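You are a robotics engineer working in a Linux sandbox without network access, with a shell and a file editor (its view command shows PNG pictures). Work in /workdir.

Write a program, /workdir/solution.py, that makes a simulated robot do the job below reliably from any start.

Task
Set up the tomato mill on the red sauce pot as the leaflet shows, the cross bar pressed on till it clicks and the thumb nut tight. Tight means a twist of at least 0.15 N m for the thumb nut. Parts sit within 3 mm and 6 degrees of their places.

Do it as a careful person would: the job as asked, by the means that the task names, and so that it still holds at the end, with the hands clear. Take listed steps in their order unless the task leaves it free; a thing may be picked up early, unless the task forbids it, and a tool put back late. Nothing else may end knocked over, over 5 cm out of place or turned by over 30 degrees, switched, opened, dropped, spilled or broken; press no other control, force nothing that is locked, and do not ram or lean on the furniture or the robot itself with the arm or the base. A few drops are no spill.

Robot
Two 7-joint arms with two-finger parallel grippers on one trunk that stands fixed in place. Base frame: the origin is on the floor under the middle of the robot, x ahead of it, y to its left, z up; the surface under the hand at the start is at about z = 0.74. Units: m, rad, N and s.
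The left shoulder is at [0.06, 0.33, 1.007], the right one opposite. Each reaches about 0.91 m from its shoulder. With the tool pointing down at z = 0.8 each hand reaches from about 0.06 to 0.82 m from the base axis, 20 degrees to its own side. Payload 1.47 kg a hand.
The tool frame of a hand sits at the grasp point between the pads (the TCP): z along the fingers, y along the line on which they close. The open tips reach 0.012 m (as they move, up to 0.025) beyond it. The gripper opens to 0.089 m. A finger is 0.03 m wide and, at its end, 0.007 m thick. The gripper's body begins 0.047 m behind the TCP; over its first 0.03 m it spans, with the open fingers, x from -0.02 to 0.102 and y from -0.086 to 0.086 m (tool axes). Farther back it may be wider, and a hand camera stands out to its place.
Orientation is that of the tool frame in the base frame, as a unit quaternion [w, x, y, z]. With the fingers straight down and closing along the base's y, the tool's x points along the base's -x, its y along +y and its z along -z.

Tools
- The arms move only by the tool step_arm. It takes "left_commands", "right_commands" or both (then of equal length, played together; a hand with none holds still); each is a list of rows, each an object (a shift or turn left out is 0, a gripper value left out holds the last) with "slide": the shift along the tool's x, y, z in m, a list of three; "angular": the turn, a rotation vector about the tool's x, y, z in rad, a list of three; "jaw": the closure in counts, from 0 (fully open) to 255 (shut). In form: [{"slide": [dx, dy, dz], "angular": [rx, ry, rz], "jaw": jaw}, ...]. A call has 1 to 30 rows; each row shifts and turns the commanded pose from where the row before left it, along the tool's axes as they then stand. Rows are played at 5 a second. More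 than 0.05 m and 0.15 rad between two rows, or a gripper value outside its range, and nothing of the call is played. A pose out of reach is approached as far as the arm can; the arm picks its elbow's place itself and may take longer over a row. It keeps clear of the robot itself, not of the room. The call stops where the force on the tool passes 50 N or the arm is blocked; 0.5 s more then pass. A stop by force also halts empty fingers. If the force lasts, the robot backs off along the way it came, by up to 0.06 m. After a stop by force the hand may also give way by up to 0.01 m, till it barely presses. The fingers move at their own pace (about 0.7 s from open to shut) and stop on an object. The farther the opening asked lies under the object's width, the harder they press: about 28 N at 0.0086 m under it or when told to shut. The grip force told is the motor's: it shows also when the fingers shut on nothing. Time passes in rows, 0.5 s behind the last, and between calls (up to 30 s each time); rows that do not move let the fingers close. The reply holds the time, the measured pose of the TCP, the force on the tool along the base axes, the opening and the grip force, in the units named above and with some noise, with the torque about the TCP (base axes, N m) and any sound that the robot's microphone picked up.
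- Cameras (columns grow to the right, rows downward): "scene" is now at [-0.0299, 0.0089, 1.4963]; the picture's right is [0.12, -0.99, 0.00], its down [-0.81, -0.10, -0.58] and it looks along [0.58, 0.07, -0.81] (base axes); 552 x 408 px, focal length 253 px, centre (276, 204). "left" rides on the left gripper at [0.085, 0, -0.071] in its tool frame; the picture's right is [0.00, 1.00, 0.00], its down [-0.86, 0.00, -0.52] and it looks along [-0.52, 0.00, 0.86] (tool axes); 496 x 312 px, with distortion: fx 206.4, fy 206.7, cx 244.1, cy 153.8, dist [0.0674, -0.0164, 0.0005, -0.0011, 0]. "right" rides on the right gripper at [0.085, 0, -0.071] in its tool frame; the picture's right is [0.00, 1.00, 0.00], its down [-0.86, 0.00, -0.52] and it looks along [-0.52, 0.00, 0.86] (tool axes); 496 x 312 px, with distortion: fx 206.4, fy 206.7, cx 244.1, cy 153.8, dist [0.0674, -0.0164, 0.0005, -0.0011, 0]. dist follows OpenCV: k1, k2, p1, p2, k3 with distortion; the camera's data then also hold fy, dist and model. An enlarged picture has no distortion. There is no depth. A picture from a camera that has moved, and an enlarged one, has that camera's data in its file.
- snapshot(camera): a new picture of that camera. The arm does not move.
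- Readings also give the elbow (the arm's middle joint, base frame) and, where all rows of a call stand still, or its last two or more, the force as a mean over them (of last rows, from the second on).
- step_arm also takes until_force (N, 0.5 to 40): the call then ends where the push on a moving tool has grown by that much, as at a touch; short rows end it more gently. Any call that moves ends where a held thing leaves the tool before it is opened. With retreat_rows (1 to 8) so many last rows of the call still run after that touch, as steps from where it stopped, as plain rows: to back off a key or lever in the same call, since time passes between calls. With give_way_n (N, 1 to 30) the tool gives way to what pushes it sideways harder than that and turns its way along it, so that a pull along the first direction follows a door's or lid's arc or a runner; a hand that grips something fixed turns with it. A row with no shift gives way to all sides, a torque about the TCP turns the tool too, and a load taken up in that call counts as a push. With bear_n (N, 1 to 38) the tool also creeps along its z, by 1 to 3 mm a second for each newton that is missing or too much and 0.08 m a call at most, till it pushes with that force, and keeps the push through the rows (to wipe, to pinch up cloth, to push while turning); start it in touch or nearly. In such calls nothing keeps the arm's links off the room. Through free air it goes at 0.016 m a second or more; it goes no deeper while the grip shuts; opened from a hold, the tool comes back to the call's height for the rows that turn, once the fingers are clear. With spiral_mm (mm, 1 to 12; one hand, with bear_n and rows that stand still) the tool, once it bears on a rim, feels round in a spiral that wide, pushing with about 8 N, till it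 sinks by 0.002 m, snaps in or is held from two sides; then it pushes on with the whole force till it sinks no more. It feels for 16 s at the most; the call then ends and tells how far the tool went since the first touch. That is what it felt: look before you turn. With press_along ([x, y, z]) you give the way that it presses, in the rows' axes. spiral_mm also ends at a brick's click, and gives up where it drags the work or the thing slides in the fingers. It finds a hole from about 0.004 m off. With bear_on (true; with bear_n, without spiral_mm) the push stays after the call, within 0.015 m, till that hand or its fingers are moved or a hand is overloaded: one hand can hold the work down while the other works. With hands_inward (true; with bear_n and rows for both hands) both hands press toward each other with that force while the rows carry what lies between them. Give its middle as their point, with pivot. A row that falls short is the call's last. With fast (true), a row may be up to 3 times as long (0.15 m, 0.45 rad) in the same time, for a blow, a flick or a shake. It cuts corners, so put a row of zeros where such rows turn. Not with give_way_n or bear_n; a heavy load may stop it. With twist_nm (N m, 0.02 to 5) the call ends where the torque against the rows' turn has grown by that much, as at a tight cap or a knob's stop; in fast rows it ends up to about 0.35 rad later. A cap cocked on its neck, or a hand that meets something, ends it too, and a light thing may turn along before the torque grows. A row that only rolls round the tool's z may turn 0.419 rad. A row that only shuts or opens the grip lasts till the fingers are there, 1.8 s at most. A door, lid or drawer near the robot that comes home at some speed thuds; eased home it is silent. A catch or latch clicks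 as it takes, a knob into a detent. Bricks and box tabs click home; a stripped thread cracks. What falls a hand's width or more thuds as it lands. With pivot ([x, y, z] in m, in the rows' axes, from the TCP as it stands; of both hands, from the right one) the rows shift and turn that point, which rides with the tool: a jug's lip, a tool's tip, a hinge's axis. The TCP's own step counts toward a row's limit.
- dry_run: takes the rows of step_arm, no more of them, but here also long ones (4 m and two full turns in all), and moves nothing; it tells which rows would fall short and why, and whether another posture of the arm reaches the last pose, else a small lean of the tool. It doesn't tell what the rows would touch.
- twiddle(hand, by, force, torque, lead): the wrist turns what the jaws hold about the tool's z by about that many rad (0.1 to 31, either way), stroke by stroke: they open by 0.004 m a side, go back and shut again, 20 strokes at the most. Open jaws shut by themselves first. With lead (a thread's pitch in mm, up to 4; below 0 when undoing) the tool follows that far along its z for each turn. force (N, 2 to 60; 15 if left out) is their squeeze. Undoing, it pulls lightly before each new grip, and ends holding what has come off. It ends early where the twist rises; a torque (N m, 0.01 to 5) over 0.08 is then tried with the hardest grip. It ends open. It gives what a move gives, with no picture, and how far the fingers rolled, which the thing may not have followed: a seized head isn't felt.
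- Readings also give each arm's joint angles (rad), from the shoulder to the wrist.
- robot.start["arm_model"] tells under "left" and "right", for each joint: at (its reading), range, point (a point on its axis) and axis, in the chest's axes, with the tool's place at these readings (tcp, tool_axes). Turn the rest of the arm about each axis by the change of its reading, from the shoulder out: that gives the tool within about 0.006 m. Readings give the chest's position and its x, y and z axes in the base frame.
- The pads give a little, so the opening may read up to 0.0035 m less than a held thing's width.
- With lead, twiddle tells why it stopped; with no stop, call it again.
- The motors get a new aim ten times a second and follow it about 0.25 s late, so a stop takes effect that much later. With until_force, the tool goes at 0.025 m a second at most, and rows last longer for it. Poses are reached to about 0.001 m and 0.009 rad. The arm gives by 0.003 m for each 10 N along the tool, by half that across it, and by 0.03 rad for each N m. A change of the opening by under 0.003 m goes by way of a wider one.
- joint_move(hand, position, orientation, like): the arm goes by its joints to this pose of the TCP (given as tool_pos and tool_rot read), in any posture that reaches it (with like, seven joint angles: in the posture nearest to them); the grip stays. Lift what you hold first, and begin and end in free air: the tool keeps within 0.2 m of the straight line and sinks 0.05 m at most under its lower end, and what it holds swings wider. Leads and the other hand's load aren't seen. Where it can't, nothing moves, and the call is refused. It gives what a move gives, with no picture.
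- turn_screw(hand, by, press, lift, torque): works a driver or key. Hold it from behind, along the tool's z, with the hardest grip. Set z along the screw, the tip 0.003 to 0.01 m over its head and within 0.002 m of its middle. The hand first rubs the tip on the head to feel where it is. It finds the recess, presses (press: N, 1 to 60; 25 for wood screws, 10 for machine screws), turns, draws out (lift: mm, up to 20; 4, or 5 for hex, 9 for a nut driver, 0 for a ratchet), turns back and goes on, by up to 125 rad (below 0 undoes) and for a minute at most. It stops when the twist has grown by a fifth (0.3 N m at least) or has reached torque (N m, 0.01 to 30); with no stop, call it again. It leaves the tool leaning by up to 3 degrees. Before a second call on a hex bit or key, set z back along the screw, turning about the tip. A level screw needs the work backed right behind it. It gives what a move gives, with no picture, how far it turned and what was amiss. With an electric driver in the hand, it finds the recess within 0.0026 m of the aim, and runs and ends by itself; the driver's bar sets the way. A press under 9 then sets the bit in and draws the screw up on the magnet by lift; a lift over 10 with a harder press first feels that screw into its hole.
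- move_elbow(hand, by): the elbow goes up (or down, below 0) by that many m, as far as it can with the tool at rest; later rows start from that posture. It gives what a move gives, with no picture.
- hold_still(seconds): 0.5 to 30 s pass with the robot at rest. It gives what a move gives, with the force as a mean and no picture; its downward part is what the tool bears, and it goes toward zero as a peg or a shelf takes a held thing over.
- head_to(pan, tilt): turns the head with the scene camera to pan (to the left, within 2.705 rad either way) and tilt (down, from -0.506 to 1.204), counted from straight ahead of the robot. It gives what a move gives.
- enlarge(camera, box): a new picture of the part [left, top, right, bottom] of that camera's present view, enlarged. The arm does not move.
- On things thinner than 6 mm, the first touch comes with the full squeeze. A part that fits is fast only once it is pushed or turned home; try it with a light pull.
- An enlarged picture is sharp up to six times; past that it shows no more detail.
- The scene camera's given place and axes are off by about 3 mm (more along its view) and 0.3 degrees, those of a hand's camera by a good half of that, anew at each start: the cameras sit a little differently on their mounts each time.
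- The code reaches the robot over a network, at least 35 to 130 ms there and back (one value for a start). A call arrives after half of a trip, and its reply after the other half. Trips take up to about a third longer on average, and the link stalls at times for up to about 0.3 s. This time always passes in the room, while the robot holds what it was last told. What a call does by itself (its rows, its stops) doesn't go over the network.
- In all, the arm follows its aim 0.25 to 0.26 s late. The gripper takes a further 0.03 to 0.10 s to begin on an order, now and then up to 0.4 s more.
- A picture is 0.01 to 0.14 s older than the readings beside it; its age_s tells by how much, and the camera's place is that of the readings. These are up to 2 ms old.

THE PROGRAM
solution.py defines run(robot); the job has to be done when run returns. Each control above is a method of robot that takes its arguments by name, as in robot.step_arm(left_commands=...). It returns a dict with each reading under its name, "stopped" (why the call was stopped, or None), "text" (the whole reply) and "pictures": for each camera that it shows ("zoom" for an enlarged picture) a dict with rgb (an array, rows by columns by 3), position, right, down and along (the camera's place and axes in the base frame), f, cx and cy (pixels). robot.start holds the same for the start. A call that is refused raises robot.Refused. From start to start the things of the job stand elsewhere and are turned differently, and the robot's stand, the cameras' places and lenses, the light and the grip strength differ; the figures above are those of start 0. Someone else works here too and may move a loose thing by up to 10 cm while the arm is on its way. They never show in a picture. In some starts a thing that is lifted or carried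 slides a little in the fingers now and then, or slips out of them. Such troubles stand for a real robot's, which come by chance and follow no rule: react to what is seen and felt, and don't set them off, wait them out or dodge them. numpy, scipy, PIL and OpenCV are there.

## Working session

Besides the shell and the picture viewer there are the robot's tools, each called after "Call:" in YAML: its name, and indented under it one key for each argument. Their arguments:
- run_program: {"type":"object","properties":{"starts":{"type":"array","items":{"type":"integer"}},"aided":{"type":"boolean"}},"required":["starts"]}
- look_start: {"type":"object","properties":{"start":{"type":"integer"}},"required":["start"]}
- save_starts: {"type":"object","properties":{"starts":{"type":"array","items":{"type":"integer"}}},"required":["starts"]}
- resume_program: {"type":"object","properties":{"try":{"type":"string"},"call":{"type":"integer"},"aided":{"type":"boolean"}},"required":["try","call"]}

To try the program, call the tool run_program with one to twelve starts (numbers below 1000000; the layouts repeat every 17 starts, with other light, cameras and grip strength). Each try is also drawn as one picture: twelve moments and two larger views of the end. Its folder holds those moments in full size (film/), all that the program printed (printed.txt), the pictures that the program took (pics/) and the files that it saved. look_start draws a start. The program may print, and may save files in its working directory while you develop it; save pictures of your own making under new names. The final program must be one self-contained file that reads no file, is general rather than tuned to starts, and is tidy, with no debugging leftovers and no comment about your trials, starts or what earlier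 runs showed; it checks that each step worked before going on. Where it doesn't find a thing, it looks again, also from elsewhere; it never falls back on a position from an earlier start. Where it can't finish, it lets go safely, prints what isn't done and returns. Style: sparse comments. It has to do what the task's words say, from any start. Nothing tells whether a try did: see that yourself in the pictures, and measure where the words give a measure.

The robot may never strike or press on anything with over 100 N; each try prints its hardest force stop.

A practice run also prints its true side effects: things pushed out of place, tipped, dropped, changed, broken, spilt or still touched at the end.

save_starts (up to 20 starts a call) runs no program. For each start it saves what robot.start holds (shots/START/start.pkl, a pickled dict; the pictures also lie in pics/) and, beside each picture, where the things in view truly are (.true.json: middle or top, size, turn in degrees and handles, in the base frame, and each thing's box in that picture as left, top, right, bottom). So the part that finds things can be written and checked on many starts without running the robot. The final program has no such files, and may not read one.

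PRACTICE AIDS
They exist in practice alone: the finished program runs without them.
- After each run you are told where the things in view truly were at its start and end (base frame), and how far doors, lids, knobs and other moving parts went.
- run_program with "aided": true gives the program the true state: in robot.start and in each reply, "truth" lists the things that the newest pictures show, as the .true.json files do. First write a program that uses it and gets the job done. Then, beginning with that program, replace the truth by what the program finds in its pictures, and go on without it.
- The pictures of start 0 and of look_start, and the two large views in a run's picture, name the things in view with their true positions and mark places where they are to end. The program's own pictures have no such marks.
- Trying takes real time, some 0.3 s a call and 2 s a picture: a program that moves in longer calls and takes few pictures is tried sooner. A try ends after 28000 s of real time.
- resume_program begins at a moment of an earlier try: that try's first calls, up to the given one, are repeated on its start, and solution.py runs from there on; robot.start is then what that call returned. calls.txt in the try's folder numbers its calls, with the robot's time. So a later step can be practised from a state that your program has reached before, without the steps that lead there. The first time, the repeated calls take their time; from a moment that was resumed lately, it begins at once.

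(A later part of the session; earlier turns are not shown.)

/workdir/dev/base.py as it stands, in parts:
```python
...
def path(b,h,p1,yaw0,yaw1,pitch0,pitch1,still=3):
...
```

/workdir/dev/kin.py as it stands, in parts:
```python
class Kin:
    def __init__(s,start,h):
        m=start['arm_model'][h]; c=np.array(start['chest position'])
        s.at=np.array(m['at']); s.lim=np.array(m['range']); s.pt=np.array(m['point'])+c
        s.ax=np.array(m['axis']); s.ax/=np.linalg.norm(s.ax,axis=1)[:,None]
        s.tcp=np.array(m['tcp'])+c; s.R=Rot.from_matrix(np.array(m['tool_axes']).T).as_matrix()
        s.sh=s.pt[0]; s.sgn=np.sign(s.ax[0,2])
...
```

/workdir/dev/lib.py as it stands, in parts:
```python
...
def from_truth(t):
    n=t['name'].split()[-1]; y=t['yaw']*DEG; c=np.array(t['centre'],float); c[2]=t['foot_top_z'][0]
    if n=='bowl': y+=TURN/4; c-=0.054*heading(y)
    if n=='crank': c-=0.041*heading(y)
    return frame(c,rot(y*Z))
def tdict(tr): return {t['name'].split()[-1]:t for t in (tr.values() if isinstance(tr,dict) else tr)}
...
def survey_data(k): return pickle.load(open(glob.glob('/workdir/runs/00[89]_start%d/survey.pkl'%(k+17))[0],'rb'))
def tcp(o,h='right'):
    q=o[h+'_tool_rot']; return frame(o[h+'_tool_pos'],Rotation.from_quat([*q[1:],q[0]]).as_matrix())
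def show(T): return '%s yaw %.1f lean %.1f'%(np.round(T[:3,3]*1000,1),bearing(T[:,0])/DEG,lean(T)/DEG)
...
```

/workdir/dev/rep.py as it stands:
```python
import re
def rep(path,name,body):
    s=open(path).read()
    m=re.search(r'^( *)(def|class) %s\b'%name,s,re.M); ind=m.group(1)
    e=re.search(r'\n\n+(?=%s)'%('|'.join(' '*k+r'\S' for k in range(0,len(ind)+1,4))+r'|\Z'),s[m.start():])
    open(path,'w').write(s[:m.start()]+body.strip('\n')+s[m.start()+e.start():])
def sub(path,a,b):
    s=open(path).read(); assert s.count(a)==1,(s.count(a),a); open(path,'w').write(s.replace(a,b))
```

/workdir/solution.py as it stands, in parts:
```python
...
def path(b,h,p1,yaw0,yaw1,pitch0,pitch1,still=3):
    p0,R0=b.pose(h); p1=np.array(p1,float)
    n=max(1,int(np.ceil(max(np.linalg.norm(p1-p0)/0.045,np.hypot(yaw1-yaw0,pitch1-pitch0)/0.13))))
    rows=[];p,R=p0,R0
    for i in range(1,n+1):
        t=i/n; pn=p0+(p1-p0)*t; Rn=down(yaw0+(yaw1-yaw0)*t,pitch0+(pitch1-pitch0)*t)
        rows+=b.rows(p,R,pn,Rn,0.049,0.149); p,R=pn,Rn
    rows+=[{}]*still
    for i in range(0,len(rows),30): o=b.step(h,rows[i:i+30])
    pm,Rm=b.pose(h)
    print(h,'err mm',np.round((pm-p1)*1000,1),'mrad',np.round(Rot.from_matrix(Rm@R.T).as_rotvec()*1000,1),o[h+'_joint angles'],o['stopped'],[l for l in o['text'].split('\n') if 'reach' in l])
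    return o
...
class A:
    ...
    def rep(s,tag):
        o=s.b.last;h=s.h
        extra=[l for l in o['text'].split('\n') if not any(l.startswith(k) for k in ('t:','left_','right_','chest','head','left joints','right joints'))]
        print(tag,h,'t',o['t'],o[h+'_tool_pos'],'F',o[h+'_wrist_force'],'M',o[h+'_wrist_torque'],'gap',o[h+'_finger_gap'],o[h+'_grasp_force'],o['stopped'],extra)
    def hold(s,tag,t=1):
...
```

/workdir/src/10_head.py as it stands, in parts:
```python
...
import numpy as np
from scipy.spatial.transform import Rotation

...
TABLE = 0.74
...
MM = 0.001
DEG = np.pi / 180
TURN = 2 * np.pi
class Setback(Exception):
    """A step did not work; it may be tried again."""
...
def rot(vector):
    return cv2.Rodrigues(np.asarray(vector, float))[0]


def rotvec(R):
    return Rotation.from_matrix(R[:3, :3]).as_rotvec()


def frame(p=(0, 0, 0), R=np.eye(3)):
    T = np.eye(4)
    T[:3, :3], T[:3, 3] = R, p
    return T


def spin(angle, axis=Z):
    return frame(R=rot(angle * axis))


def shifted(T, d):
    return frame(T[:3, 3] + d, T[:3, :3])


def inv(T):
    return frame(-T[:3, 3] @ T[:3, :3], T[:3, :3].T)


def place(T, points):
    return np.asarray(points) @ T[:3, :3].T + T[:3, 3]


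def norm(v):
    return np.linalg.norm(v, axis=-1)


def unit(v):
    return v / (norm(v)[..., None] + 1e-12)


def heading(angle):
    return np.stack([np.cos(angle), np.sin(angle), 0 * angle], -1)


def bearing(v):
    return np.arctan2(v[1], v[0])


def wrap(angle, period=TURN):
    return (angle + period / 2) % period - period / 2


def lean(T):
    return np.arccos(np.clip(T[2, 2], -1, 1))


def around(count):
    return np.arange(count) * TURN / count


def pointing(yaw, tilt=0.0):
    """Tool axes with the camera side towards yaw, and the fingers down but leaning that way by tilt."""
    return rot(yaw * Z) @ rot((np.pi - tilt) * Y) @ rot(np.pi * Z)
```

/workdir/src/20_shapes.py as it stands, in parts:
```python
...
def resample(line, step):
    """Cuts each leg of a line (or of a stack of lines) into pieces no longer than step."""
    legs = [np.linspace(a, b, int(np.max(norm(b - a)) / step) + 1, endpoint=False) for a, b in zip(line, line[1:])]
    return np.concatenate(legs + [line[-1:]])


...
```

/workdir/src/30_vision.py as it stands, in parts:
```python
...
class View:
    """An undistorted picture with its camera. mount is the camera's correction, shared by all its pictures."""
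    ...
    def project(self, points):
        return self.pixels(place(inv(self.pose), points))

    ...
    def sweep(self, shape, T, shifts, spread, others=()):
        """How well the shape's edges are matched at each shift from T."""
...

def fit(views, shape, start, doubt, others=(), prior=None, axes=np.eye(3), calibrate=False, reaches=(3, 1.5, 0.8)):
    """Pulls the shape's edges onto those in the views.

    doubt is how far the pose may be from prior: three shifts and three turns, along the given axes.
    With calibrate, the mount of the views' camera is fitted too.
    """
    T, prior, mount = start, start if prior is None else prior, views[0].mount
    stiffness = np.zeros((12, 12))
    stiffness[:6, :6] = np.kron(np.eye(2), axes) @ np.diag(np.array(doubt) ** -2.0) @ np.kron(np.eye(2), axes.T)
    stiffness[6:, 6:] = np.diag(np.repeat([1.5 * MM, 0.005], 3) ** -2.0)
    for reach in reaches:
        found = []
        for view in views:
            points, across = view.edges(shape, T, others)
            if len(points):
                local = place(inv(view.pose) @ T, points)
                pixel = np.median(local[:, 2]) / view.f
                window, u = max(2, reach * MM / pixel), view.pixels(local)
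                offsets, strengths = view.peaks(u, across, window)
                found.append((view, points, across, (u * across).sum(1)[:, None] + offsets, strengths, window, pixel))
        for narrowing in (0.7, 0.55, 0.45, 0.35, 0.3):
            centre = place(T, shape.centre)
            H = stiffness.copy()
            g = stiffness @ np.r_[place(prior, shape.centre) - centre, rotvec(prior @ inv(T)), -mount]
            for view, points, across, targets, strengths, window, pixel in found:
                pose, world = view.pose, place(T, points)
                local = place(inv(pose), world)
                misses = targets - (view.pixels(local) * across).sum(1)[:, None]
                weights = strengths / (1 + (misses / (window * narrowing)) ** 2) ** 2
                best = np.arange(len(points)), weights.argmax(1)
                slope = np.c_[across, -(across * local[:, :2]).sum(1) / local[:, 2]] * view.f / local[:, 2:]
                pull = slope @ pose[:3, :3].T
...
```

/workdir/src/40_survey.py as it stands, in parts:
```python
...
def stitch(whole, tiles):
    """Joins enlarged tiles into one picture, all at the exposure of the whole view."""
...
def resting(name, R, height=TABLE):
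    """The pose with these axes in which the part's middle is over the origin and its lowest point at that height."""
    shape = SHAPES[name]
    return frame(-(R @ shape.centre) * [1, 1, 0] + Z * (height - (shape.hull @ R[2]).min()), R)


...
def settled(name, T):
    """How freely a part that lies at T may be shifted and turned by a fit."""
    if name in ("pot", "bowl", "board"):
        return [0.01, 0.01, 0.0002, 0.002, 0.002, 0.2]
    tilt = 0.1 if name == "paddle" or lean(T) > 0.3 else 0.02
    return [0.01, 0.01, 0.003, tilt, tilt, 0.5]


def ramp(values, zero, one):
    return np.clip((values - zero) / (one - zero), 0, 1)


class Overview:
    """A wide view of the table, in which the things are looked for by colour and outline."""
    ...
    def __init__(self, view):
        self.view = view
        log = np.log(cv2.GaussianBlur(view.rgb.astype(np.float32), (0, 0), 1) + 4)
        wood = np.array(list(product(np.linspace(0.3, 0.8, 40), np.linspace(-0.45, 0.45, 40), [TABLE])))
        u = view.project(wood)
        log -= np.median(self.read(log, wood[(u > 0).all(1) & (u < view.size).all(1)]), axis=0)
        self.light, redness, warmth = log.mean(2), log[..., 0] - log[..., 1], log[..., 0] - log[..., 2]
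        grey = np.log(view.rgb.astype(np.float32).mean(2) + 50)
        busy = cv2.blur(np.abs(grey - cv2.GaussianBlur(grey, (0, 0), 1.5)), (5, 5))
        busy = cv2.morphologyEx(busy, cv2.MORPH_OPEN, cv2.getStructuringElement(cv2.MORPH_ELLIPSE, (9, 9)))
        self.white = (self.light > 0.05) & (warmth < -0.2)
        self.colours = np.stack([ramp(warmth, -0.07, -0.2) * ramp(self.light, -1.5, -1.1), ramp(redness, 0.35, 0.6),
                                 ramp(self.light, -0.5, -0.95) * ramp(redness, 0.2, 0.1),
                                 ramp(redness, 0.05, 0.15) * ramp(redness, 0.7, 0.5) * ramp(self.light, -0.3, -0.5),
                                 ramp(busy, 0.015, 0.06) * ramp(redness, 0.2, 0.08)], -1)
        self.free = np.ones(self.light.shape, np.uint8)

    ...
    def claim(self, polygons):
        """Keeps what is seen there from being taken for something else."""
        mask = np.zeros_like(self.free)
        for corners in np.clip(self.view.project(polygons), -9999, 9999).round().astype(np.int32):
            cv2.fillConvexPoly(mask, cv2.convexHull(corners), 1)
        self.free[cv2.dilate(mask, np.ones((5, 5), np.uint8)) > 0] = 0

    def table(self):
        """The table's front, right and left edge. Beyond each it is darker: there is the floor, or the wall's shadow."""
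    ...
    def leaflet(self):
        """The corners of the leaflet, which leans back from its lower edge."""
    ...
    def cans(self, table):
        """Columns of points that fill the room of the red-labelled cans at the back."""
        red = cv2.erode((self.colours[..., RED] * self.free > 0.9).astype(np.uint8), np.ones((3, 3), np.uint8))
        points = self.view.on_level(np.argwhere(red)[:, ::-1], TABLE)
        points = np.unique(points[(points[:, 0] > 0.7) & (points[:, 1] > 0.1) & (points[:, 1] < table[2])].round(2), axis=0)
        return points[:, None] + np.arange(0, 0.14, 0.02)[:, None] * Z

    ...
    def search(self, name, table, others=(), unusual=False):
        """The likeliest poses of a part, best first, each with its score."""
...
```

```bash
cd /workdir; python3 - <<'E'
exec(open('dev/rep.py').read())
sub('src/10_head.py','from scipy.spatial.transform import Rotation','from scipy.spatial import cKDTree\nfrom scipy.spatial.transform import Rotation')
E
cat > src/50_room.py <<'E'
# ---------------------------------------------------------------- reach and clearance

OPEN = 0.0889
TIP = 0.0245
PAD = 0.0155
LINK = 0.05
SWIVELS = (0, 0.35, 0.7, 1.0)
CORNERS = np.array(list(product((0, 1), repeat=3)))


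def hand_boxes(gap):
    """One half of the gripper as boxes in its tool frame, pad first; the other half is its mirror image in y."""
    g, tip = gap / 2 / MM, 25 - 13 * (gap / OPEN) ** 2.6
    return np.array([[(-15.5, g, tip - 40), (15.5, g + 7.5, tip)], [(-11, g + 5, -25), (11, g + 16, tip - 8)],
                     [(-20, g, -33), (20, g + 32, -20)], [(-20, g, -70), (20, min(g + 51, 87), -33)],
                     [(-37, 0, -150), (37, 53, -45)], [(70, 0, -100), (115, 20, -55)],
                     [(30, 0, -130), (90, 20, -80)], [(-60, 0, -125), (0, 25, -78)]]) * MM


def hand_corners(gap):
    boxes = hand_boxes(gap)
    half = boxes[:, :1] + CORNERS * (boxes[:, 1:] - boxes[:, :1])
    return np.hstack([half, half * [1, -1, 1]])


def hand_gaps(tool, gap, cloud):
    """How near each of the gripper's boxes comes to the points."""
    local = place(inv(tool), cloud[norm(cloud - place(tool, -0.06 * Z)) < 0.18])
    local[:, 1] = abs(local[:, 1])
    low, high = hand_boxes(gap).swapaxes(0, 1)
    return norm(np.maximum(low - local[:, None], local[:, None] - high).clip(0)).min(0, initial=1)


def finger_faces(gap):
    sides = np.array([(0, 1, 3, 2), (4, 5, 7, 6), (0, 1, 5, 4), (2, 3, 7, 6), (0, 2, 6, 4), (1, 3, 7, 5)])
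    return hand_corners(gap)[:3].reshape(-1, 8, 3)[:, np.vstack([sides[:, :3], sides[:, [0, 2, 3]]])].reshape(-1, 3, 3)


class Chain:
    """The kinematics of one arm, for many postures at once."""

    def __init__(self, start, side):
        model, chest = start["arm_model"][side], np.array(start["chest position"])
        self.zero, self.limits = np.array(model["at"]), np.array(model["range"])
        self.points, self.axes = model["point"] + chest, unit(np.array(model["axis"]))
        self.tool = frame(model["tcp"] + chest, Rotation.from_matrix(np.transpose(model["tool_axes"])).as_matrix())
        self.shoulder = self.points[0]

    def forward(self, q):
        """The tool's poses, and the joints' places and axes."""
        T, points, axes = np.tile(np.eye(4), (len(q), 1, 1)), [], []
        for point, axis, angle in zip(self.points, self.axes, (q - self.zero).T):
            points.append(T[:, :3, :3] @ point + T[:, :3, 3])
            axes.append(T[:, :3, :3] @ axis)
            R = Rotation.from_rotvec(np.outer(angle, axis)).as_matrix()
            T[:, :3, :3] = T[:, :3, :3] @ R
            T[:, :3, 3] = points[-1] - T[:, :3, :3] @ point
        return T @ self.tool, np.stack(points, 1), np.stack(axes, 1)

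    def solve(self, poses, swivel):
        """Joint angles for the poses, with the third joint at swivel, and which of them are good."""
        sense, free = np.sign(self.axes[0, 2]), [0, 1, 3, 4, 5, 6]
        azimuth = bearing((poses[:, :3, 3] - 0.25 * poses[:, :3, 2] - self.shoulder).T)
        roll = np.arctan2(poses[:, 1, 0] + poses[:, 0, 1], poses[:, 0, 0] - poses[:, 1, 1]) - azimuth
        q = np.tile([0, 0.2, swivel, 1.6, 0, 1.2, 0], (len(poses), 1))
        q[:, 0], q[:, 6] = sense * azimuth, -sense * roll
        busy = np.arange(len(poses))
        for _ in range(25):
            T, points, axes = self.forward(q[busy])
            turn = Rotation.from_matrix(poses[busy, :3, :3] @ T[:, :3, :3].swapaxes(1, 2)).as_rotvec()
            miss = np.c_[poses[busy, :3, 3] - T[:, :3, 3], 0.3 * turn]
            J = np.concatenate([np.cross(axes, T[:, None, :3, 3] - points), 0.3 * axes], 2)[:, free]
            step = np.linalg.solve(J @ J.swapaxes(1, 2) + 1e-4 * np.eye(6), J @ miss[..., None])[..., 0]
            q[busy[:, None], free] += step * 0.5 / np.maximum(abs(step).max(1, keepdims=True), 0.5)
            busy = busy[norm(miss) > 0.3 * MM]
            if not len(busy):
                break
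        q[:, 6] = wrap(q[:, 6])
        good = (q > self.limits[:, 0] + 0.08).all(1) & (q < self.limits[:, 1] - 0.08).all(1) & (q[:, 3] > 0.45)
        good[busy] = False
        return q, good

    def links(self, q):
        """The middles of balls of radius LINK that cover the arm, with the housings that stand out from its joints."""
        T, P, A = self.forward(q)
        return np.stack([P[:, 2], *(P[:, 3] - d * A[:, 3] for d in (0, 0.04, 0.08)),
                         *(P[:, 5] - d * A[:, 4] for d in (0, 0.1, 0.15, 0.2)), P[:, 5] - 0.068 * A[:, 5],
                         P[:, 5] - 0.045 * A[:, 5] - 0.06 * A[:, 4],
                         *(P[:, 6] - d * T[:, :3, 2] for d in (0, 0.06, 0.12))], 1)


def strain(gaps, least, ample):
    """A cost that is nothing where the gaps are ample, and prohibitive where one is under the least."""
    return (ramp(gaps, ample, least) ** 2 + (gaps < least) * (100 + (least - gaps) / MM)).sum(-1)


class Obstacles:
    """The table, the wall on the right and a cloud of points, with the cost of coming near them."""

    LEAST = np.array([1, 1, 3, 4, 4, 4, 4, 4]) * MM
    AMPLE = np.array([5, 6, 15, 20, 20, 20, 20, 20]) * MM

    def __init__(self, wall, cloud):
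        self.wall, self.cloud, self.tree = wall, cloud, cKDTree(cloud)

    def gaps(self, points):
        nearest = self.tree.query(points, distance_upper_bound=0.1)[0]
        return np.minimum(nearest, np.minimum(points[..., 1] - self.wall, points[..., 2] - TABLE))

    def of_links(self, links):
        return strain((self.gaps(links) - LINK).min(-1, keepdims=True), 0.005, 0.04)

    def of_hand(self, tool, gap, care=0.0):
        corners = place(tool, hand_corners(gap)).min(1)
        gaps = np.minimum(hand_gaps(tool, gap, self.cloud), np.minimum(corners[:, 1] - self.wall, corners[:, 2] - TABLE))
        return strain(gaps, self.LEAST + care / 3, self.AMPLE + care)

    def of_load(self, points):
        return strain(self.gaps(points).min(keepdims=True), 0.005, 0.025)


# ---------------------------------------------------------------- ways to hold the parts

# Where the pads pinch a part, how thick it is there and how far beyond that the tips reach (mm),
# and how much the hand may pitch about the closing line when the part is to be fitted (degrees).
PINCHES = dict(disc=((0, 0, 13), 14, 8, 30), paddle=((0, 0, 82), 9.8, 12, 45), spring=((0, 0, 22), 17, 6.5, 60),
               bar=((0, 0, 4), 24, 3, 0), crank=((8, 0, 6), 22, 4.5, 15), nut=((0, 0, 12), 25.8, 7.5, 30),
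               bowl=((87.5, 0, 63), 4.3, 14, 30), pot=((88, 0, 85), 5.3, 14, 30))


def pinches(name, T, makeshift):
    """Frames on the part with z along the fingers and y across the pads, each with a cost and the thickness there."""
    spot, width = np.array(PINCHES[name][0]) * MM, PINCHES[name][1] * MM
    level = bearing(T[2]) + around(24)
    straight = frame(spot, pointing(0))
    if name == "bowl":
        wall = frame(spot, rot(25 * DEG * Y) @ pointing(TURN / 4))
        angles = (28, -28, 180, 45, -45, 150, -150)
        return [(0.5 * (abs(a) > 30), spin(a * DEG) @ wall @ spin(flip), width) for a in angles for flip in around(2)]
    if name == "pot":
        wall = frame(spot, pointing(TURN / 4))
        return [(0, spin(a) @ wall @ spin(flip), width) for a in around(24) for flip in around(2)]
    if name == "bar":
        offsets = (0, 0.03, -0.03, 0.06, -0.06) if makeshift else (0,)
        return [(20 * abs(x), frame(x * X) @ straight @ spin(flip), width) for x in offsets for flip in around(2)]
    if name == "crank":
        knob = [(0.5, frame([0.08, 0, 0.036], pointing(a)), 0.026) for a in level] if makeshift else []
        return [(0.1 * flip, straight @ spin(flip), width) for flip in around(2)] + knob
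    return [(0, spin(a) @ straight, width) for a in level]


def grips(name, T, makeshift=False):
    """Tool poses for picking up the part at T, each with its cost and the thickness gripped.

    A makeshift grip only has to do for setting the part down elsewhere.
    """
    _, _, reach, most = PINCHES[name]
    floor = place(T, SHAPES[name].hull)[:, 2].min() + 1.8 * MM
    found = []
    for (cost, site, width), pitch in product(pinches(name, T, makeshift), np.arange(-90, 91, 15)):
        P = T @ site @ spin(pitch * DEG, Y)
        down = unit(-P[2, :3] * [1, 0, 1])
        bite = min(reach * MM, P[2, 3] - floor - abs(P[2, 1]) * (width / 2 + 0.012))
        if (makeshift or abs(pitch) <= most) and -P[2, 2] > 0.3 and abs(P[2, 1]) < 0.45 and bite > 1.2 * MM:
            # The pads' lowest corner goes that far under the pinch.
            across = PAD * np.clip(1.2 * down[0], -0.85, 0.85)
            corner = np.array([across, 0, TIP]) + (PAD - abs(across)) * abs(down[0]) * down
            found.append((cost + (pitch / 40) ** 2 + 3 * P[2, 1] ** 2, P @ frame(bite * down - corner), width))
    return found


E
cat > src/60_arm.py <<'E'
# ---------------------------------------------------------------- moving an arm

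class Arm:
    """One arm with its gripper and camera. aim is the pose last commanded; held is the name of the part it holds."""

    def __init__(self, robot, readings, side):
        self.robot, self.readings, self.side = robot, readings, side
        self.chain, self.mount = Chain(robot.start, side), np.zeros(6)
        self.camera = robot.start["pictures"][side]
        self.aim = self.pose
        self.eye = inv(self.aim) @ View(self.camera).pose
        self.held, self.grasp, self.width = None, None, 0

    def read(self, key):
        return np.array(self.readings[self.side + "_" + key])

    @property
    def pose(self):
        return frame(self.read("tool_pos"), Rotation.from_quat(np.roll(self.read("tool_rot"), -1)).as_matrix())

    @property
    def gap(self):
        return max(float(self.read("finger_gap")), 0.0)

    def call(self, control, **arguments):
        reply = getattr(self.robot, control)(**arguments)
        self.readings.update(reply)
        if reply["stopped"]:
            self.aim = self.pose
        if self.held and (self.gap < 0.4 * self.width or "left the tool" in str(reply["stopped"])):
            name, self.held = self.held, None
            raise Setback(f"the {name} slipped out of the hand")
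        return reply

    def play(self, rows, **guards):
        """Plays rows; tells whether the last of them was reached."""
        for first in range(0, len(rows), 30):
            if self.call("step_arm", **{self.side + "_commands": rows[first:first + 30]}, **guards)["stopped"]:
                return False
        return True

    def slide(self, goal, step=0.02, still=1, **guards):
        """Moves the tool straight to goal; tells whether it got there."""
        way, turn = goal[:3, 3] - self.aim[:3, 3], rotvec(inv(self.aim) @ goal)
        count = int(max(norm(way) / step, norm(turn) / 0.12)) + 1
        rows = [dict(slide=(way @ self.aim[:3, :3] @ rot(turn * i / count) / count).tolist(), angular=(turn / count).tolist())
                for i in range(count)]
        self.aim = goal
        return self.play(rows + [{}] * still, **guards)

    def shift(self, way, **options):
        return self.slide(shifted(self.aim, way), **options)

    def swing(self, goal, q):
        """Moves to goal by the joints, into the posture q."""
        try:
            quaternion = np.roll(Rotation.from_matrix(goal[:3, :3]).as_quat(), 1)
            self.aim, before = goal, self.aim
            self.call("joint_move", hand=self.side, position=goal[:3, 3].tolist(), orientation=quaternion.tolist(),
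                      like=q.tolist())
        except self.robot.Refused:
            self.aim = before
            self.slide(goal, 0.03)
        if norm((self.pose - goal)[:3, 3]) > 0.008 or norm(rotvec(inv(self.pose) @ goal)) > 0.06:
            self.aim = self.pose
            raise Setback(f"the {self.side} arm did not get where it was sent")

    def open(self, gap):
        self.held = None
        if abs(gap - self.gap) > 1.5 * MM or self.read("grasp_force") > 5:
            self.play([dict(jaw=int(np.clip(255 * (1 - gap / OPEN), 0, 255))), {}])

    def shut(self):
        self.play([dict(jaw=255), {}])

    def photo(self, points, margin):
        """An enlarged view of the points and that much round them."""
        camera, local = self.camera, place(inv(self.pose @ self.eye), points)
        size = np.array(camera["rgb"].shape[1::-1])
        u = (local[:, :2] / np.maximum(local[:, 2:], 0.02)).clip(-1.3, 1.3)
        u = u * (1 + 0.05 * (u * u).sum(1, keepdims=True)) * camera["f"] + [camera["cx"], camera["cy"]]
        border = margin * camera["f"] / max(np.median(local[:, 2]), 0.05)
        low, high = (u.min(0) - border).clip(0, size), (u.max(0) + border).clip(0, size)
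        box = size * np.clip(((high - low) / size).max(), 0.17, 1)
        low = ((low + high - box) / 2).clip(0, size - box)
        picture = self.robot.enlarge(camera=self.side, box=[int(n) for n in (*low, *(low + box))])["pictures"]["zoom"]
        return View(picture, self.mount, place(self.pose, finger_faces(self.gap)))

    def load(self):
        """Points of the held part in the tool frame."""
        hull = SHAPES[self.held].hull
        return place(self.grasp, hull[::len(hull) // 400 + 1])

    def outline(self):
        """Points on the arm and its hand, for the other arm to keep off."""
        balls = self.chain.links(self.read("joint angles")[None])[0]
        directions = unit(np.array([d for d in product((-1, 0, 1), repeat=3) if any(d)]))
        corners = place(self.pose, hand_corners(self.gap)).reshape(-1, 3)
        return np.vstack([(balls[:, None] + LINK * directions).reshape(-1, 3), corners])

    def choose(self, options, obstacles, count=1):
        """Ranks options of (cost, tool poses, finger gap) by reach and clearance.

        Gives the best of them as (cost, index, joint angles at the first pose).
        """
        if not options:
            return []
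        poses = np.array([option[1] for option in options])
        costs, postures = np.full(len(poses), np.inf), np.zeros((len(poses), 7))
        for swivel in SWIVELS if self.side == "right" else SWIVELS[:1]:
            q, good = self.chain.solve(poses.reshape(-1, 4, 4), swivel)
            cost = np.full(len(q), np.inf)
            cost[good] = obstacles.of_links(self.chain.links(q[good])) + 0.5 * ramp(q[good, 3], 0.7, 0.45)
            q = q.reshape(len(poses), -1, 7)
            cost = cost.reshape(len(poses), -1).max(1) + 0.2 * swivel + 100 * (np.ptp(q[..., 6], axis=1) > 2)
            cost += 0.05 * norm(q[:, 0] - self.read("joint angles"))
            postures[cost < costs], costs = q[cost < costs, 0], np.minimum(cost, costs)
        costs += [option[0] for option in options]
        ranked = []
        for i in np.argsort(costs):
            if costs[i] > (ranked[count - 1][0] if len(ranked) >= count else 50):
                break
            cost = costs[i] + max(obstacles.of_hand(pose, options[i][2]) for pose in poses[i])
            if cost < 50:
                ranked = sorted(ranked + [(cost, i, postures[i])], key=lambda entry: entry[0])
        return ranked[:count]

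    def travel(self, goal, q, obstacles):
        """Goes to goal by the joints, over higher poses where the direct way is not clear."""
        now = self.read("joint angles")

        def raised(T, swivel, height):
            p = np.maximum(T[:3, 3], [0, obstacles.wall + 0.1 + 2 * (height - 0.95), height])
            out = (p - 0.25 * T[:3, 2] - self.chain.shoulder) * [1, 1, 0]
            via = frame(p - unit(out) * max(norm(out) - 0.67 + 0.6 * (p[2] - 0.95), 0), T[:3, :3])
            angles, good = self.chain.solve(via[None], swivel)
            return [(via, angles[0])] if good[0] else []

        def cost(route):
            stops = np.array([now] + [angles for _, angles in route])
            way = resample(stops, 0.12)[1:-1]
            costs = [obstacles.of_hand(T, self.gap, 0.01) + (obstacles.of_load(place(T, self.load())) if self.held else 0)
                     for T in self.chain.forward(way)[0]] + obstacles.of_links(self.chain.links(way))
            return costs.max(initial=0) + 0.3 * len(route) + 0.1 * norm(np.diff(stops, axis=0)).sum()

        best = [(goal, q)]
        least = cost(best) if norm(q - now) > 0.12 else 0
        for height in (0.95, 1.0, 1.06):
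            if least > 1.5:
                first, last = raised(self.aim, now[2], height), raised(goal, q[2], height)
                for route in (first, last, first + last):
                    price = cost(route + [(goal, q)])
                    if price < least:
                        least, best = price, route + [(goal, q)]
        for stop in best:
            self.swing(*stop)


E
cat > dev/t_plan.py <<'E'
exec(open('/workdir/dev/lib.py').read())
class FR:
    class Refused(Exception): pass
for k in map(int,sys.argv[1:]):
    s=survey_data(k); v=View(stitch(s['full'],s['tiles'])); o=Overview(v); TR=tdict(s['truth']); c=o.leaflet(); tb=o.table()
    fn='/tmp/things%d.pkl'%k
    if not os.path.exists(fn):
        o.claim(c[None]); others=[]; things={}
        for n in o.SPOTS:
            S=SHAPES[n]; T=o.search(n,tb,others)[0][1]; others.append((S,T)); things[n]=T
            if n=='bowl': cn=o.cans(tb); o.claim(np.hstack([cn+d for d in (0.015*Y,-0.015*Y)]))
            if n not in ('board','bar'): o.claim(place(T,S.faces))
        pickle.dump((things,cn),open(fn,'wb'))
    things,cn=pickle.load(open(fn,'rb'))
    for n in TR:
        if n in things and TR[n]['tilt']<1: things[n]=from_truth(TR[n])
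        elif n=='spring': things[n]=shifted(resting(n,rot((TR[n]['yaw']*DEG)*Z)@rot(X*TURN/4)),np.array(TR[n]['centre'])*[1,1,0])
    fix=np.vstack([resample(np.array([resample(c[:2],0.01),resample(c[:2],0.01)+c[3]-c[0]]),0.01).reshape(-1,3),cn.reshape(-1,3)])
    r=FR(); r.start=pickle.load(open('/workdir/shots/%d/start.pkl'%k,'rb')); rd=dict(r.start); L,R=Arm(r,rd,'left'),Arm(r,rd,'right')
    out='L%d'%k
    for n in ('bowl','disc','paddle','spring','bar','crank','nut'):
        t=time.time(); arm=L if n=='bowl' else R; T=things.pop(n)
        ob=Obstacles(tb[1]-0.015,np.vstack([fix]+[place(P,SHAPES[m].hull) for m,P in things.items()]))
        for mk in (False,True):
            G=grips(n,T,mk); opts=[(cst+e,[P@frame(-0.07*Z),P,shifted(P,0.03*Z)],w+g) for cst,P,w in G for e,g in ((0,0.014),(0.7,0.007))]
            b=arm.choose(opts,ob)
            if b: break
        if b:
            cst,i,q=b[0]; P=opts[i][1][1]; out+=' | %s%s %.1f t%.0f s%.1f%s'%(n[:3],'*' if mk else '',cst,np.arccos(-P[2,2])/DEG,q[2],' n' if i%2 else '')
        else: out+=' | %s NONE'%n[:3]
        if time.time()-t>2: out+=' (%.0fs)'%(time.time()-t)
        if n=='bowl': things['b']=0; things.pop('b'); things['bowl']=things['pot']@frame(0.064*Z)@spin(np.pi*(abs(bearing(things['pot'][:,0]))<1.7))
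    print(out,flush=True)
E
export OMP_NUM_THREADS=1 OPENBLAS_NUM_THREADS=1; (python3 dev/t_plan.py 0 1 2 3 4 5 6 7 8 > /tmp/o1 2>&1 &  python3 dev/t_plan.py 9 10 11 12 13 14 15 16 > /tmp/o2 2>&1; wait); cat /tmp/o1 /tmp/o2
```

```text
L0 | bow 0.6 t25 s0.0 | dis 0.1 t0 s0.0 | pad 0.3 t15 s0.0 | spr 0.2 t0 s0.0 | bar 0.4 t0 s0.0 | cra 0.6 t0 s0.3 | nut 0.1 t0 s0.0
L1 | bow 0.7 t25 s0.0 | dis 0.1 t0 s0.0 | pad 0.8 t30 s0.0 | spr 0.1 t0 s0.0 | bar 1.0 t0 s0.0 | cra 0.5 t0 s0.0 | nut 0.3 t15 s0.0
L2 | bow 0.7 t25 s0.0 | dis 0.1 t0 s0.0 | pad 0.3 t15 s0.0 | spr 0.2 t15 s0.0 | bar 0.9 t0 s0.0 | cra 0.4 t0 s0.0 | nut 0.1 t0 s0.0
L3 | bow 0.7 t25 s0.0 | dis 0.1 t0 s0.0 | pad 0.1 t0 s0.0 | spr 0.1 t0 s0.0 | bar* 2.1 t45 s0.0 | cra 0.5 t0 s0.0 | nut 0.2 t15 s0.0
L4 | bow 0.6 t25 s0.0 | dis 0.1 t0 s0.0 | pad 0.8 t26 s0.0 | spr 0.1 t0 s0.0 | bar 0.7 t0 s0.0 | cra 0.6 t0 s0.0 | nut 0.7 t30 s0.0
L5 | bow 0.7 t25 s0.0 | dis 0.1 t0 s0.0 | pad 0.2 t9 s0.0 | spr 0.7 t30 s0.0 | bar* 2.2 t45 s0.0 | cra 0.7 t0 s0.0 | nut 0.1 t0 s0.0
L6 | bow 0.6 t25 s0.0 | dis 0.1 t0 s0.0 | pad 0.1 t0 s0.0 | spr 0.2 t15 s0.0 | bar NONE | cra 0.5 t0 s0.0 | nut 0.1 t0 s0.0
L7 | bow 0.7 t25 s0.0 | dis 0.1 t0 s0.0 | pad 0.1 t8 s0.0 | spr 0.7 t30 s0.0 | bar 0.4 t0 s0.0 | cra 1.4 t15 s0.0 | nut 0.7 t30 s0.0
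L8 | bow 0.6 t25 s0.0 | dis 0.1 t0 s0.0 | pad 0.1 t0 s0.0 | spr NONE | bar 0.7 t0 s0.0 | cra* 1.1 t15 s1.0 | nut 0.2 t0 s0.3
L9 | bow 1.1 t25 s0.0 | dis 0.1 t0 s0.0 | pad 0.2 t15 s0.0 | spr 0.1 t0 s0.0 | bar 1.8 t0 s0.0 | cra 0.5 t0 s0.0 | nut 1.1 t30 s0.0
L10 | bow 0.6 t25 s0.0 | dis 0.1 t0 s0.0 | pad 0.3 t1 s0.0 | spr 0.8 t30 s0.0 | bar 0.4 t0 s0.0 | cra 0.5 t0 s0.0 | nut 0.1 t0 s0.0
L11 | bow 0.6 t25 s0.0 | dis 0.1 t0 s0.0 | pad 0.3 t15 s0.0 | spr NONE | bar* 1.0 t30 s0.0 | cra 0.5 t0 s0.0 | nut 0.1 t0 s0.0
L12 | bow 0.6 t25 s0.0 | dis 0.1 t0 s0.0 | pad 1.4 t28 s0.0 | spr* 4.5 t15 s0.0 | bar 0.5 t0 s0.0 | cra 0.5 t0 s0.0 | nut 0.3 t15 s0.0
L13 | bow 0.6 t25 s0.0 | dis 0.1 t0 s0.0 | pad 0.6 t15 s0.0 | spr 0.1 t0 s0.0 | bar 0.5 t0 s0.0 | cra 0.5 t0 s0.0 | nut 0.1 t0 s0.0
L14 | bow 0.6 t25 s0.0 | dis 0.0 t0 s0.0 | pad 0.1 t1 s0.0 | spr 0.0 t0 s0.0 | bar* 1.6 t30 s0.0 | cra 0.5 t0 s0.0 | nut 0.4 t15 s0.0
L15 | bow 0.6 t25 s0.0 | dis 0.1 t0 s0.0 | pad 0.3 t13 s0.0 | spr 0.1 t0 s0.0 | bar 0.5 t0 s0.0 | cra* 0.6 t0 s0.0 | nut 0.8 t30 s0.0
L16 | bow 0.6 t25 s0.0 | dis 0.1 t0 s0.0 | pad 0.1 t2 s0.0 | spr 0.2 t0 s0.0 | bar 0.5 t0 s0.0 | cra 0.5 t0 s0.0 | nut 0.8 t30 s0.0
```

```bash
cd /workdir; python3 - <<'E'
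exec(open('dev/rep.py').read())
p='src/30_vision.py'
sub(p,'def fit(views, shape, start, doubt, others=(), prior=None, axes=np.eye(3), calibrate=False, reaches=(3, 1.5, 0.8)):',
 'def fit(views, shape, start, doubt, others=(), prior=None, axes=np.eye(3), pivot=None, calibrate=False,\n        reaches=(3, 1.5, 0.8)):')
sub(p,'doubt is how far the pose may be from prior: three shifts and three turns, along the given axes.','doubt is how far the pose may be from prior: three shifts and three turns about pivot, along the given axes.')
sub(p,'    stiffness = np.zeros((12, 12))\n','    pivot = shape.centre if pivot is None else pivot\n    stiffness = np.zeros((12, 12))\n')
sub(p,'centre = place(T, shape.centre)','centre = place(T, pivot)')
sub(p,'place(prior, shape.centre) - centre','place(prior, pivot) - centre')
s=open(p).read().rstrip()+'''


def scan(views, shape, starts, shifts, step, keep=4):
    """The best few of the starting poses, each moved by the shift that suits the views best."""
    distances = [norm(place(starts[0], shape.centre) - view.pose[:3, 3]) for view in views]
    spreads = [int(np.clip(0.6 * step * view.f / d + 0.5, 2, 7)) for view, d in zip(views, distances)]
    trials = []
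    for T in starts:
        scores = sum(view.sweep(shape, T, shifts, spread) for view, spread in zip(views, spreads))
        trials.append((scores.max(), shifted(T, shifts[scores.argmax()])))
    return [T for _, T in sorted(trials, key=lambda trial: -trial[0])[:keep]]


'''
open(p,'w').write(s)
p='src/10_head.py'
sub(p,'''def pointing(''','''def spread(span, step):
    return np.arange(-round(span / step), round(span / step) + 1) * step


def grid(*ranges):
    return np.array(list(product(*ranges)), float)


def pointing(''')
s=open('src/30_vision.py').read().replace('spreads','blurs').replace('spread','blur'); open('src/30_vision.py','w').write(s)
p='src/40_survey.py'
sub(p,'np.array(list(product(np.linspace(0.3, 0.8, 40), np.linspace(-0.45, 0.45, 40), [TABLE])))','grid(np.linspace(0.3, 0.8, 40), np.linspace(-0.45, 0.45, 40), [TABLE])')
p='src/50_room.py'
sub(p,'np.array(list(product((0, 1), repeat=3)))','grid((0, 1), (0, 1), (0, 1))')
sub(p,'def pinches(name, T, makeshift):','''def aliases(name, T):
    """The poses that cannot be told from T and matter for the grip."""
    if name in ("spring", "bar"):
        return [T, T @ frame(2 * SHAPES[name].centre[2] * Z, rot(np.pi * Y))]
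    return [T]


def pinches(name, T, makeshift):''')
sub(p,'''    def of_load(self, points):
        return strain(self.gaps(points).min(keepdims=True), 0.005, 0.025)
''','''    def of_load(self, points):
        return strain(self.gaps(points).min(keepdims=True), 0.005, 0.025)

    def room(self, points, above=TABLE):
        """How far the points are, seen from above, from all that stands higher than that."""
        return cKDTree(self.cloud[self.cloud[:, 2] > above, :2]).query(points[..., :2])[0]
''')
E
cat > src/70_scene.py <<'E'
# ---------------------------------------------------------------- knowing where things are

SEEN = 0.25
PARKED = dict(left=frame([0.30, 0.42, 1.28], pointing(0.2)), right=frame([0.30, -0.31, 1.30], pointing(0.1)))


def likely_poses(name, T):
    """The poses to try for a part that was seen only roughly at T."""
    middle = place(T, SHAPES[name].centre) * [1, 1, 0]
    step = min(0.003 / SHAPES[name].radius, 0.1)
    turns = [rot(a * Z) @ T[:3, :3] for a in ([0] if name in ("disc", "nut", "spring") else spread(5 * step, step))]
    if name in ("pot", "paddle", "spring", "nut"):
        turns += postures(name, False)
    return [shifted(resting(name, R), middle) for R in turns]


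class Scene:
    """The poses of the things, and the ways to look at them."""

    def __init__(self, robot):
        self.robot, self.readings = robot, dict(robot.start)
        self.left, self.right = Arm(robot, self.readings, "left"), Arm(robot, self.readings, "right")
        self.things, self.fitted = {}, []
        self.table, self.wall, self.fixtures, self.backdrop = None, None, np.array([[1.1, 0, 1.0]]), []

    def obstacles(self, without=None, beside=None):
        clouds = [place(T, SHAPES[name].hull) for name, T in self.things.items() if name != without]
        return Obstacles(self.wall, np.vstack([self.fixtures] + clouds + ([beside.outline()] if beside else [])))

    def neighbours(self, name, T):
        """The things that may hide some of a part at T."""
        middle = place(T, SHAPES[name].centre)
        shapes = [(SHAPES[other], pose) for other, pose in self.things.items() if other != name]
        return [(shape, pose) for shape, pose in shapes
                if norm(place(pose, shape.centre) - middle) < shape.radius + SHAPES[name].radius + 0.02]

    def park(self, arm):
        goal = PARKED[arm.side]
        if norm((arm.pose - goal)[:3, 3]) < 0.01:
            return
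        q = arm.chain.solve(goal[None], 0)[0][0]
        if self.wall is not None:
            return arm.travel(goal, q, self.obstacles())
        if arm.aim[1, 3] < -0.3:
            arm.shift([0, -0.29 - arm.aim[1, 3], 0.05], step=0.04)
        arm.swing(goal, q)

    def use(self, arm):
        self.park(self.left if arm is self.right else self.right)

    def overview(self, camera, whole, low, high, width):
        """That part of the camera's picture, put together from enlarged tiles."""
        size = np.array(whole["rgb"].shape[1::-1])
        low, high, tile = np.maximum(low, 0), np.minimum(high, size), width * size / size[0]
        corners = grid(*(np.linspace(a, b - t, int(np.ceil((b - a) / t))) for a, b, t in zip(low, high, tile)))
        tiles = [self.robot.enlarge(camera=camera, box=[int(n) for n in (*c, *(c + tile))])["pictures"]["zoom"] for c in corners]
        return stitch(whole, tiles)

    def from_head(self):
        self.park(self.left)
        self.park(self.right)
        self.robot.head_to(pan=0.0, tilt=0.93)
        whole = self.robot.snapshot(camera="scene")["pictures"]["scene"]
        u = View(whole).project(grid((0.25, 0.9), (-0.68, 0.55), (TABLE, TABLE + 0.12)))
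        return Overview(View(self.overview("scene", whole, u.min(0), u.max(0), 0.6 * whole["f"])))

    def from_hand(self, arm, spot):
        self.station(arm, spot, 0.36, [])
        size = np.array(arm.camera["rgb"].shape[1::-1])
        whole = self.robot.enlarge(camera=arm.side, box=[0, 0, *size.tolist()])["pictures"]["zoom"]
        picture = self.overview(arm.side, whole, size * [0.1, 0], size * [0.9, 0.85], 0.45 * size[0])
        return Overview(View(picture, arm.mount, place(arm.pose, finger_faces(arm.gap))))

    def survey(self):
        """Finds the table, the wall, what stands at the back, and roughly all the parts."""
        overview = self.from_head()
        self.table, leaflet = overview.table(), overview.leaflet()
        self.wall = self.table[1] - 0.013
        if leaflet is not None:
            sheet = resample(np.array([leaflet[:2], leaflet[:1:-1]]), 0.01)
            self.fixtures = resample(sheet.swapaxes(0, 1), 0.01).reshape(-1, 3)
            self.backdrop.append(leaflet[None])
            overview.claim(leaflet[None])
        for name in overview.SPOTS:
            found = overview.search(name, self.table, [(SHAPES[other], T) for other, T in self.things.items()])
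            if found:
                self.things[name] = found[0][1]
                if name not in ("board", "bar"):
                    overview.claim(place(found[0][1], SHAPES[name].faces))
            if name == "bowl":
                cans = overview.cans(self.table)
                self.fixtures = np.vstack([self.fixtures, cans.reshape(-1, 3)])
                self.backdrop.append(np.hstack([cans + 0.015 * Y, cans - 0.015 * Y]))
                overview.claim(self.backdrop[-1])

    def sightings(self, overview, name):
        """Up to three different places where the part may be, the likeliest first."""
        others = [(SHAPES[other], T) for other, T in self.things.items() if other != name]
        for polygons in self.backdrop:
            overview.claim(polygons)
        for other, T in self.things.items():
            if other not in (name, "board", "bar"):
                overview.claim(place(T, SHAPES[other].faces))
        found = overview.search(name, self.table, others) + overview.search(name, self.table, others, unusual=True)
        found, places = sorted(found, key=lambda entry: -entry[0]), []
        for score, T in found:
            middle = place(T, SHAPES[name].centre)
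            fresh = all(norm(middle - place(P, SHAPES[name].centre)) > 0.02 or abs(lean(P) - lean(T)) > 1 for P in places)
            if fresh and score > max(0.15, 0.6 * found[0][0]):
                places.append(T)
        return places[:3]

    def guesses(self, arm, name):
        """Where to look for a part: where it last was, then wherever wide views from the head or the hand suggest."""
        if name in self.things:
            yield self.things[name]
        self.things.pop(name, None)
        yield from self.sightings(self.from_head(), name)
        sides = (0.35, 0.1) if arm is self.left else (self.wall + 0.2, self.wall + 0.45)
        for y, x in product(sides, (0.7, 0.42)):
            self.things.pop(name, None)
            yield from self.sightings(self.from_hand(arm, np.array([x, y, TABLE])), name)
        self.things.pop(name, None)

    def station(self, arm, spot, distance, earlier):
        """Brings the hand's camera to look at spot from that far, and from another side than in the earlier views."""
        obstacles, options = self.obstacles(arm.held), []
        outward = bearing(spot - arm.chain.shoulder)
        leans = [np.eye(3)] + [rot(tilt * DEG * np.cross(heading(outward + side), Z))
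                               for tilt in (20, 40) for side in (0, -0.7, 0.7, np.pi)] + [rot(np.cross(heading(outward), Z))]
        for R, yaw, farther in product(leans, around(12), (0, 0.05)):
            R = R @ pointing(yaw)
            ray = R @ rot(-26 * DEG * Y) @ Z
            P = frame(spot - (distance + farther) * ray - R @ arm.eye[:3, 3], R)
            alike = sum(ramp(np.arccos(np.clip(ray @ unit(spot - view.pose[:3, 3]), -1, 1)), 0.65, 0.1)
                        + 0.3 * max(R[:, 1] @ view.pose[:3, 0], 0) for view in earlier)
            blocked = obstacles.tree.query(spot - np.arange(0.04, distance, 0.01)[:, None] * ray)[0].min() < 0.008
            options.append((1.5 * alike + blocked + 6 * farther + 2 * (1 + ray[2]), [P], arm.gap))
        ranked = arm.choose(options, obstacles, care=0.02)
        if not ranked:
            raise Setback("no place from which to look")
        arm.travel(options[ranked[0][1]][1][0], ranked[0][2], obstacles)

    def photograph(self, arm, names, count, margin):
        """Views of each of the parts from several sides."""
        shape, views = SHAPES[names[0]], {name: [] for name in names}
        spot = place(self.things[names[0]], shape.centre)
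        if names[0] in self.fitted or names[0] == "pot":
            spot = self.things[names[0]][:3, 3] * [1, 1, 0] + (TABLE + (0.15 if self.fitted else 0.08)) * Z
        for _ in range(count):
            self.station(arm, spot, 0.18 + 0.6 * shape.radius, views[names[0]])
            for name in names:
                views[name].append(arm.photo(place(self.things[name], SHAPES[name].hull), margin))
        return views

    def match(self, arm, name, views, starts, shifts, step):
        """Takes the best match in the views for the part's pose, if all of them bear it out."""
        shape, others = SHAPES[name], self.neighbours(name, starts[0])
        if arm.held:
            others = []
        doubt = [0.01, 0.01, 0.003, 0.04, 0.04, 0.3] if name in self.fitted else None
        fits = [fit(views, shape, T, doubt or settled(name, T), others, reaches=(5, 3, 1.5, 0.8))
                for T in scan(views, shape, starts, shifts, step)]
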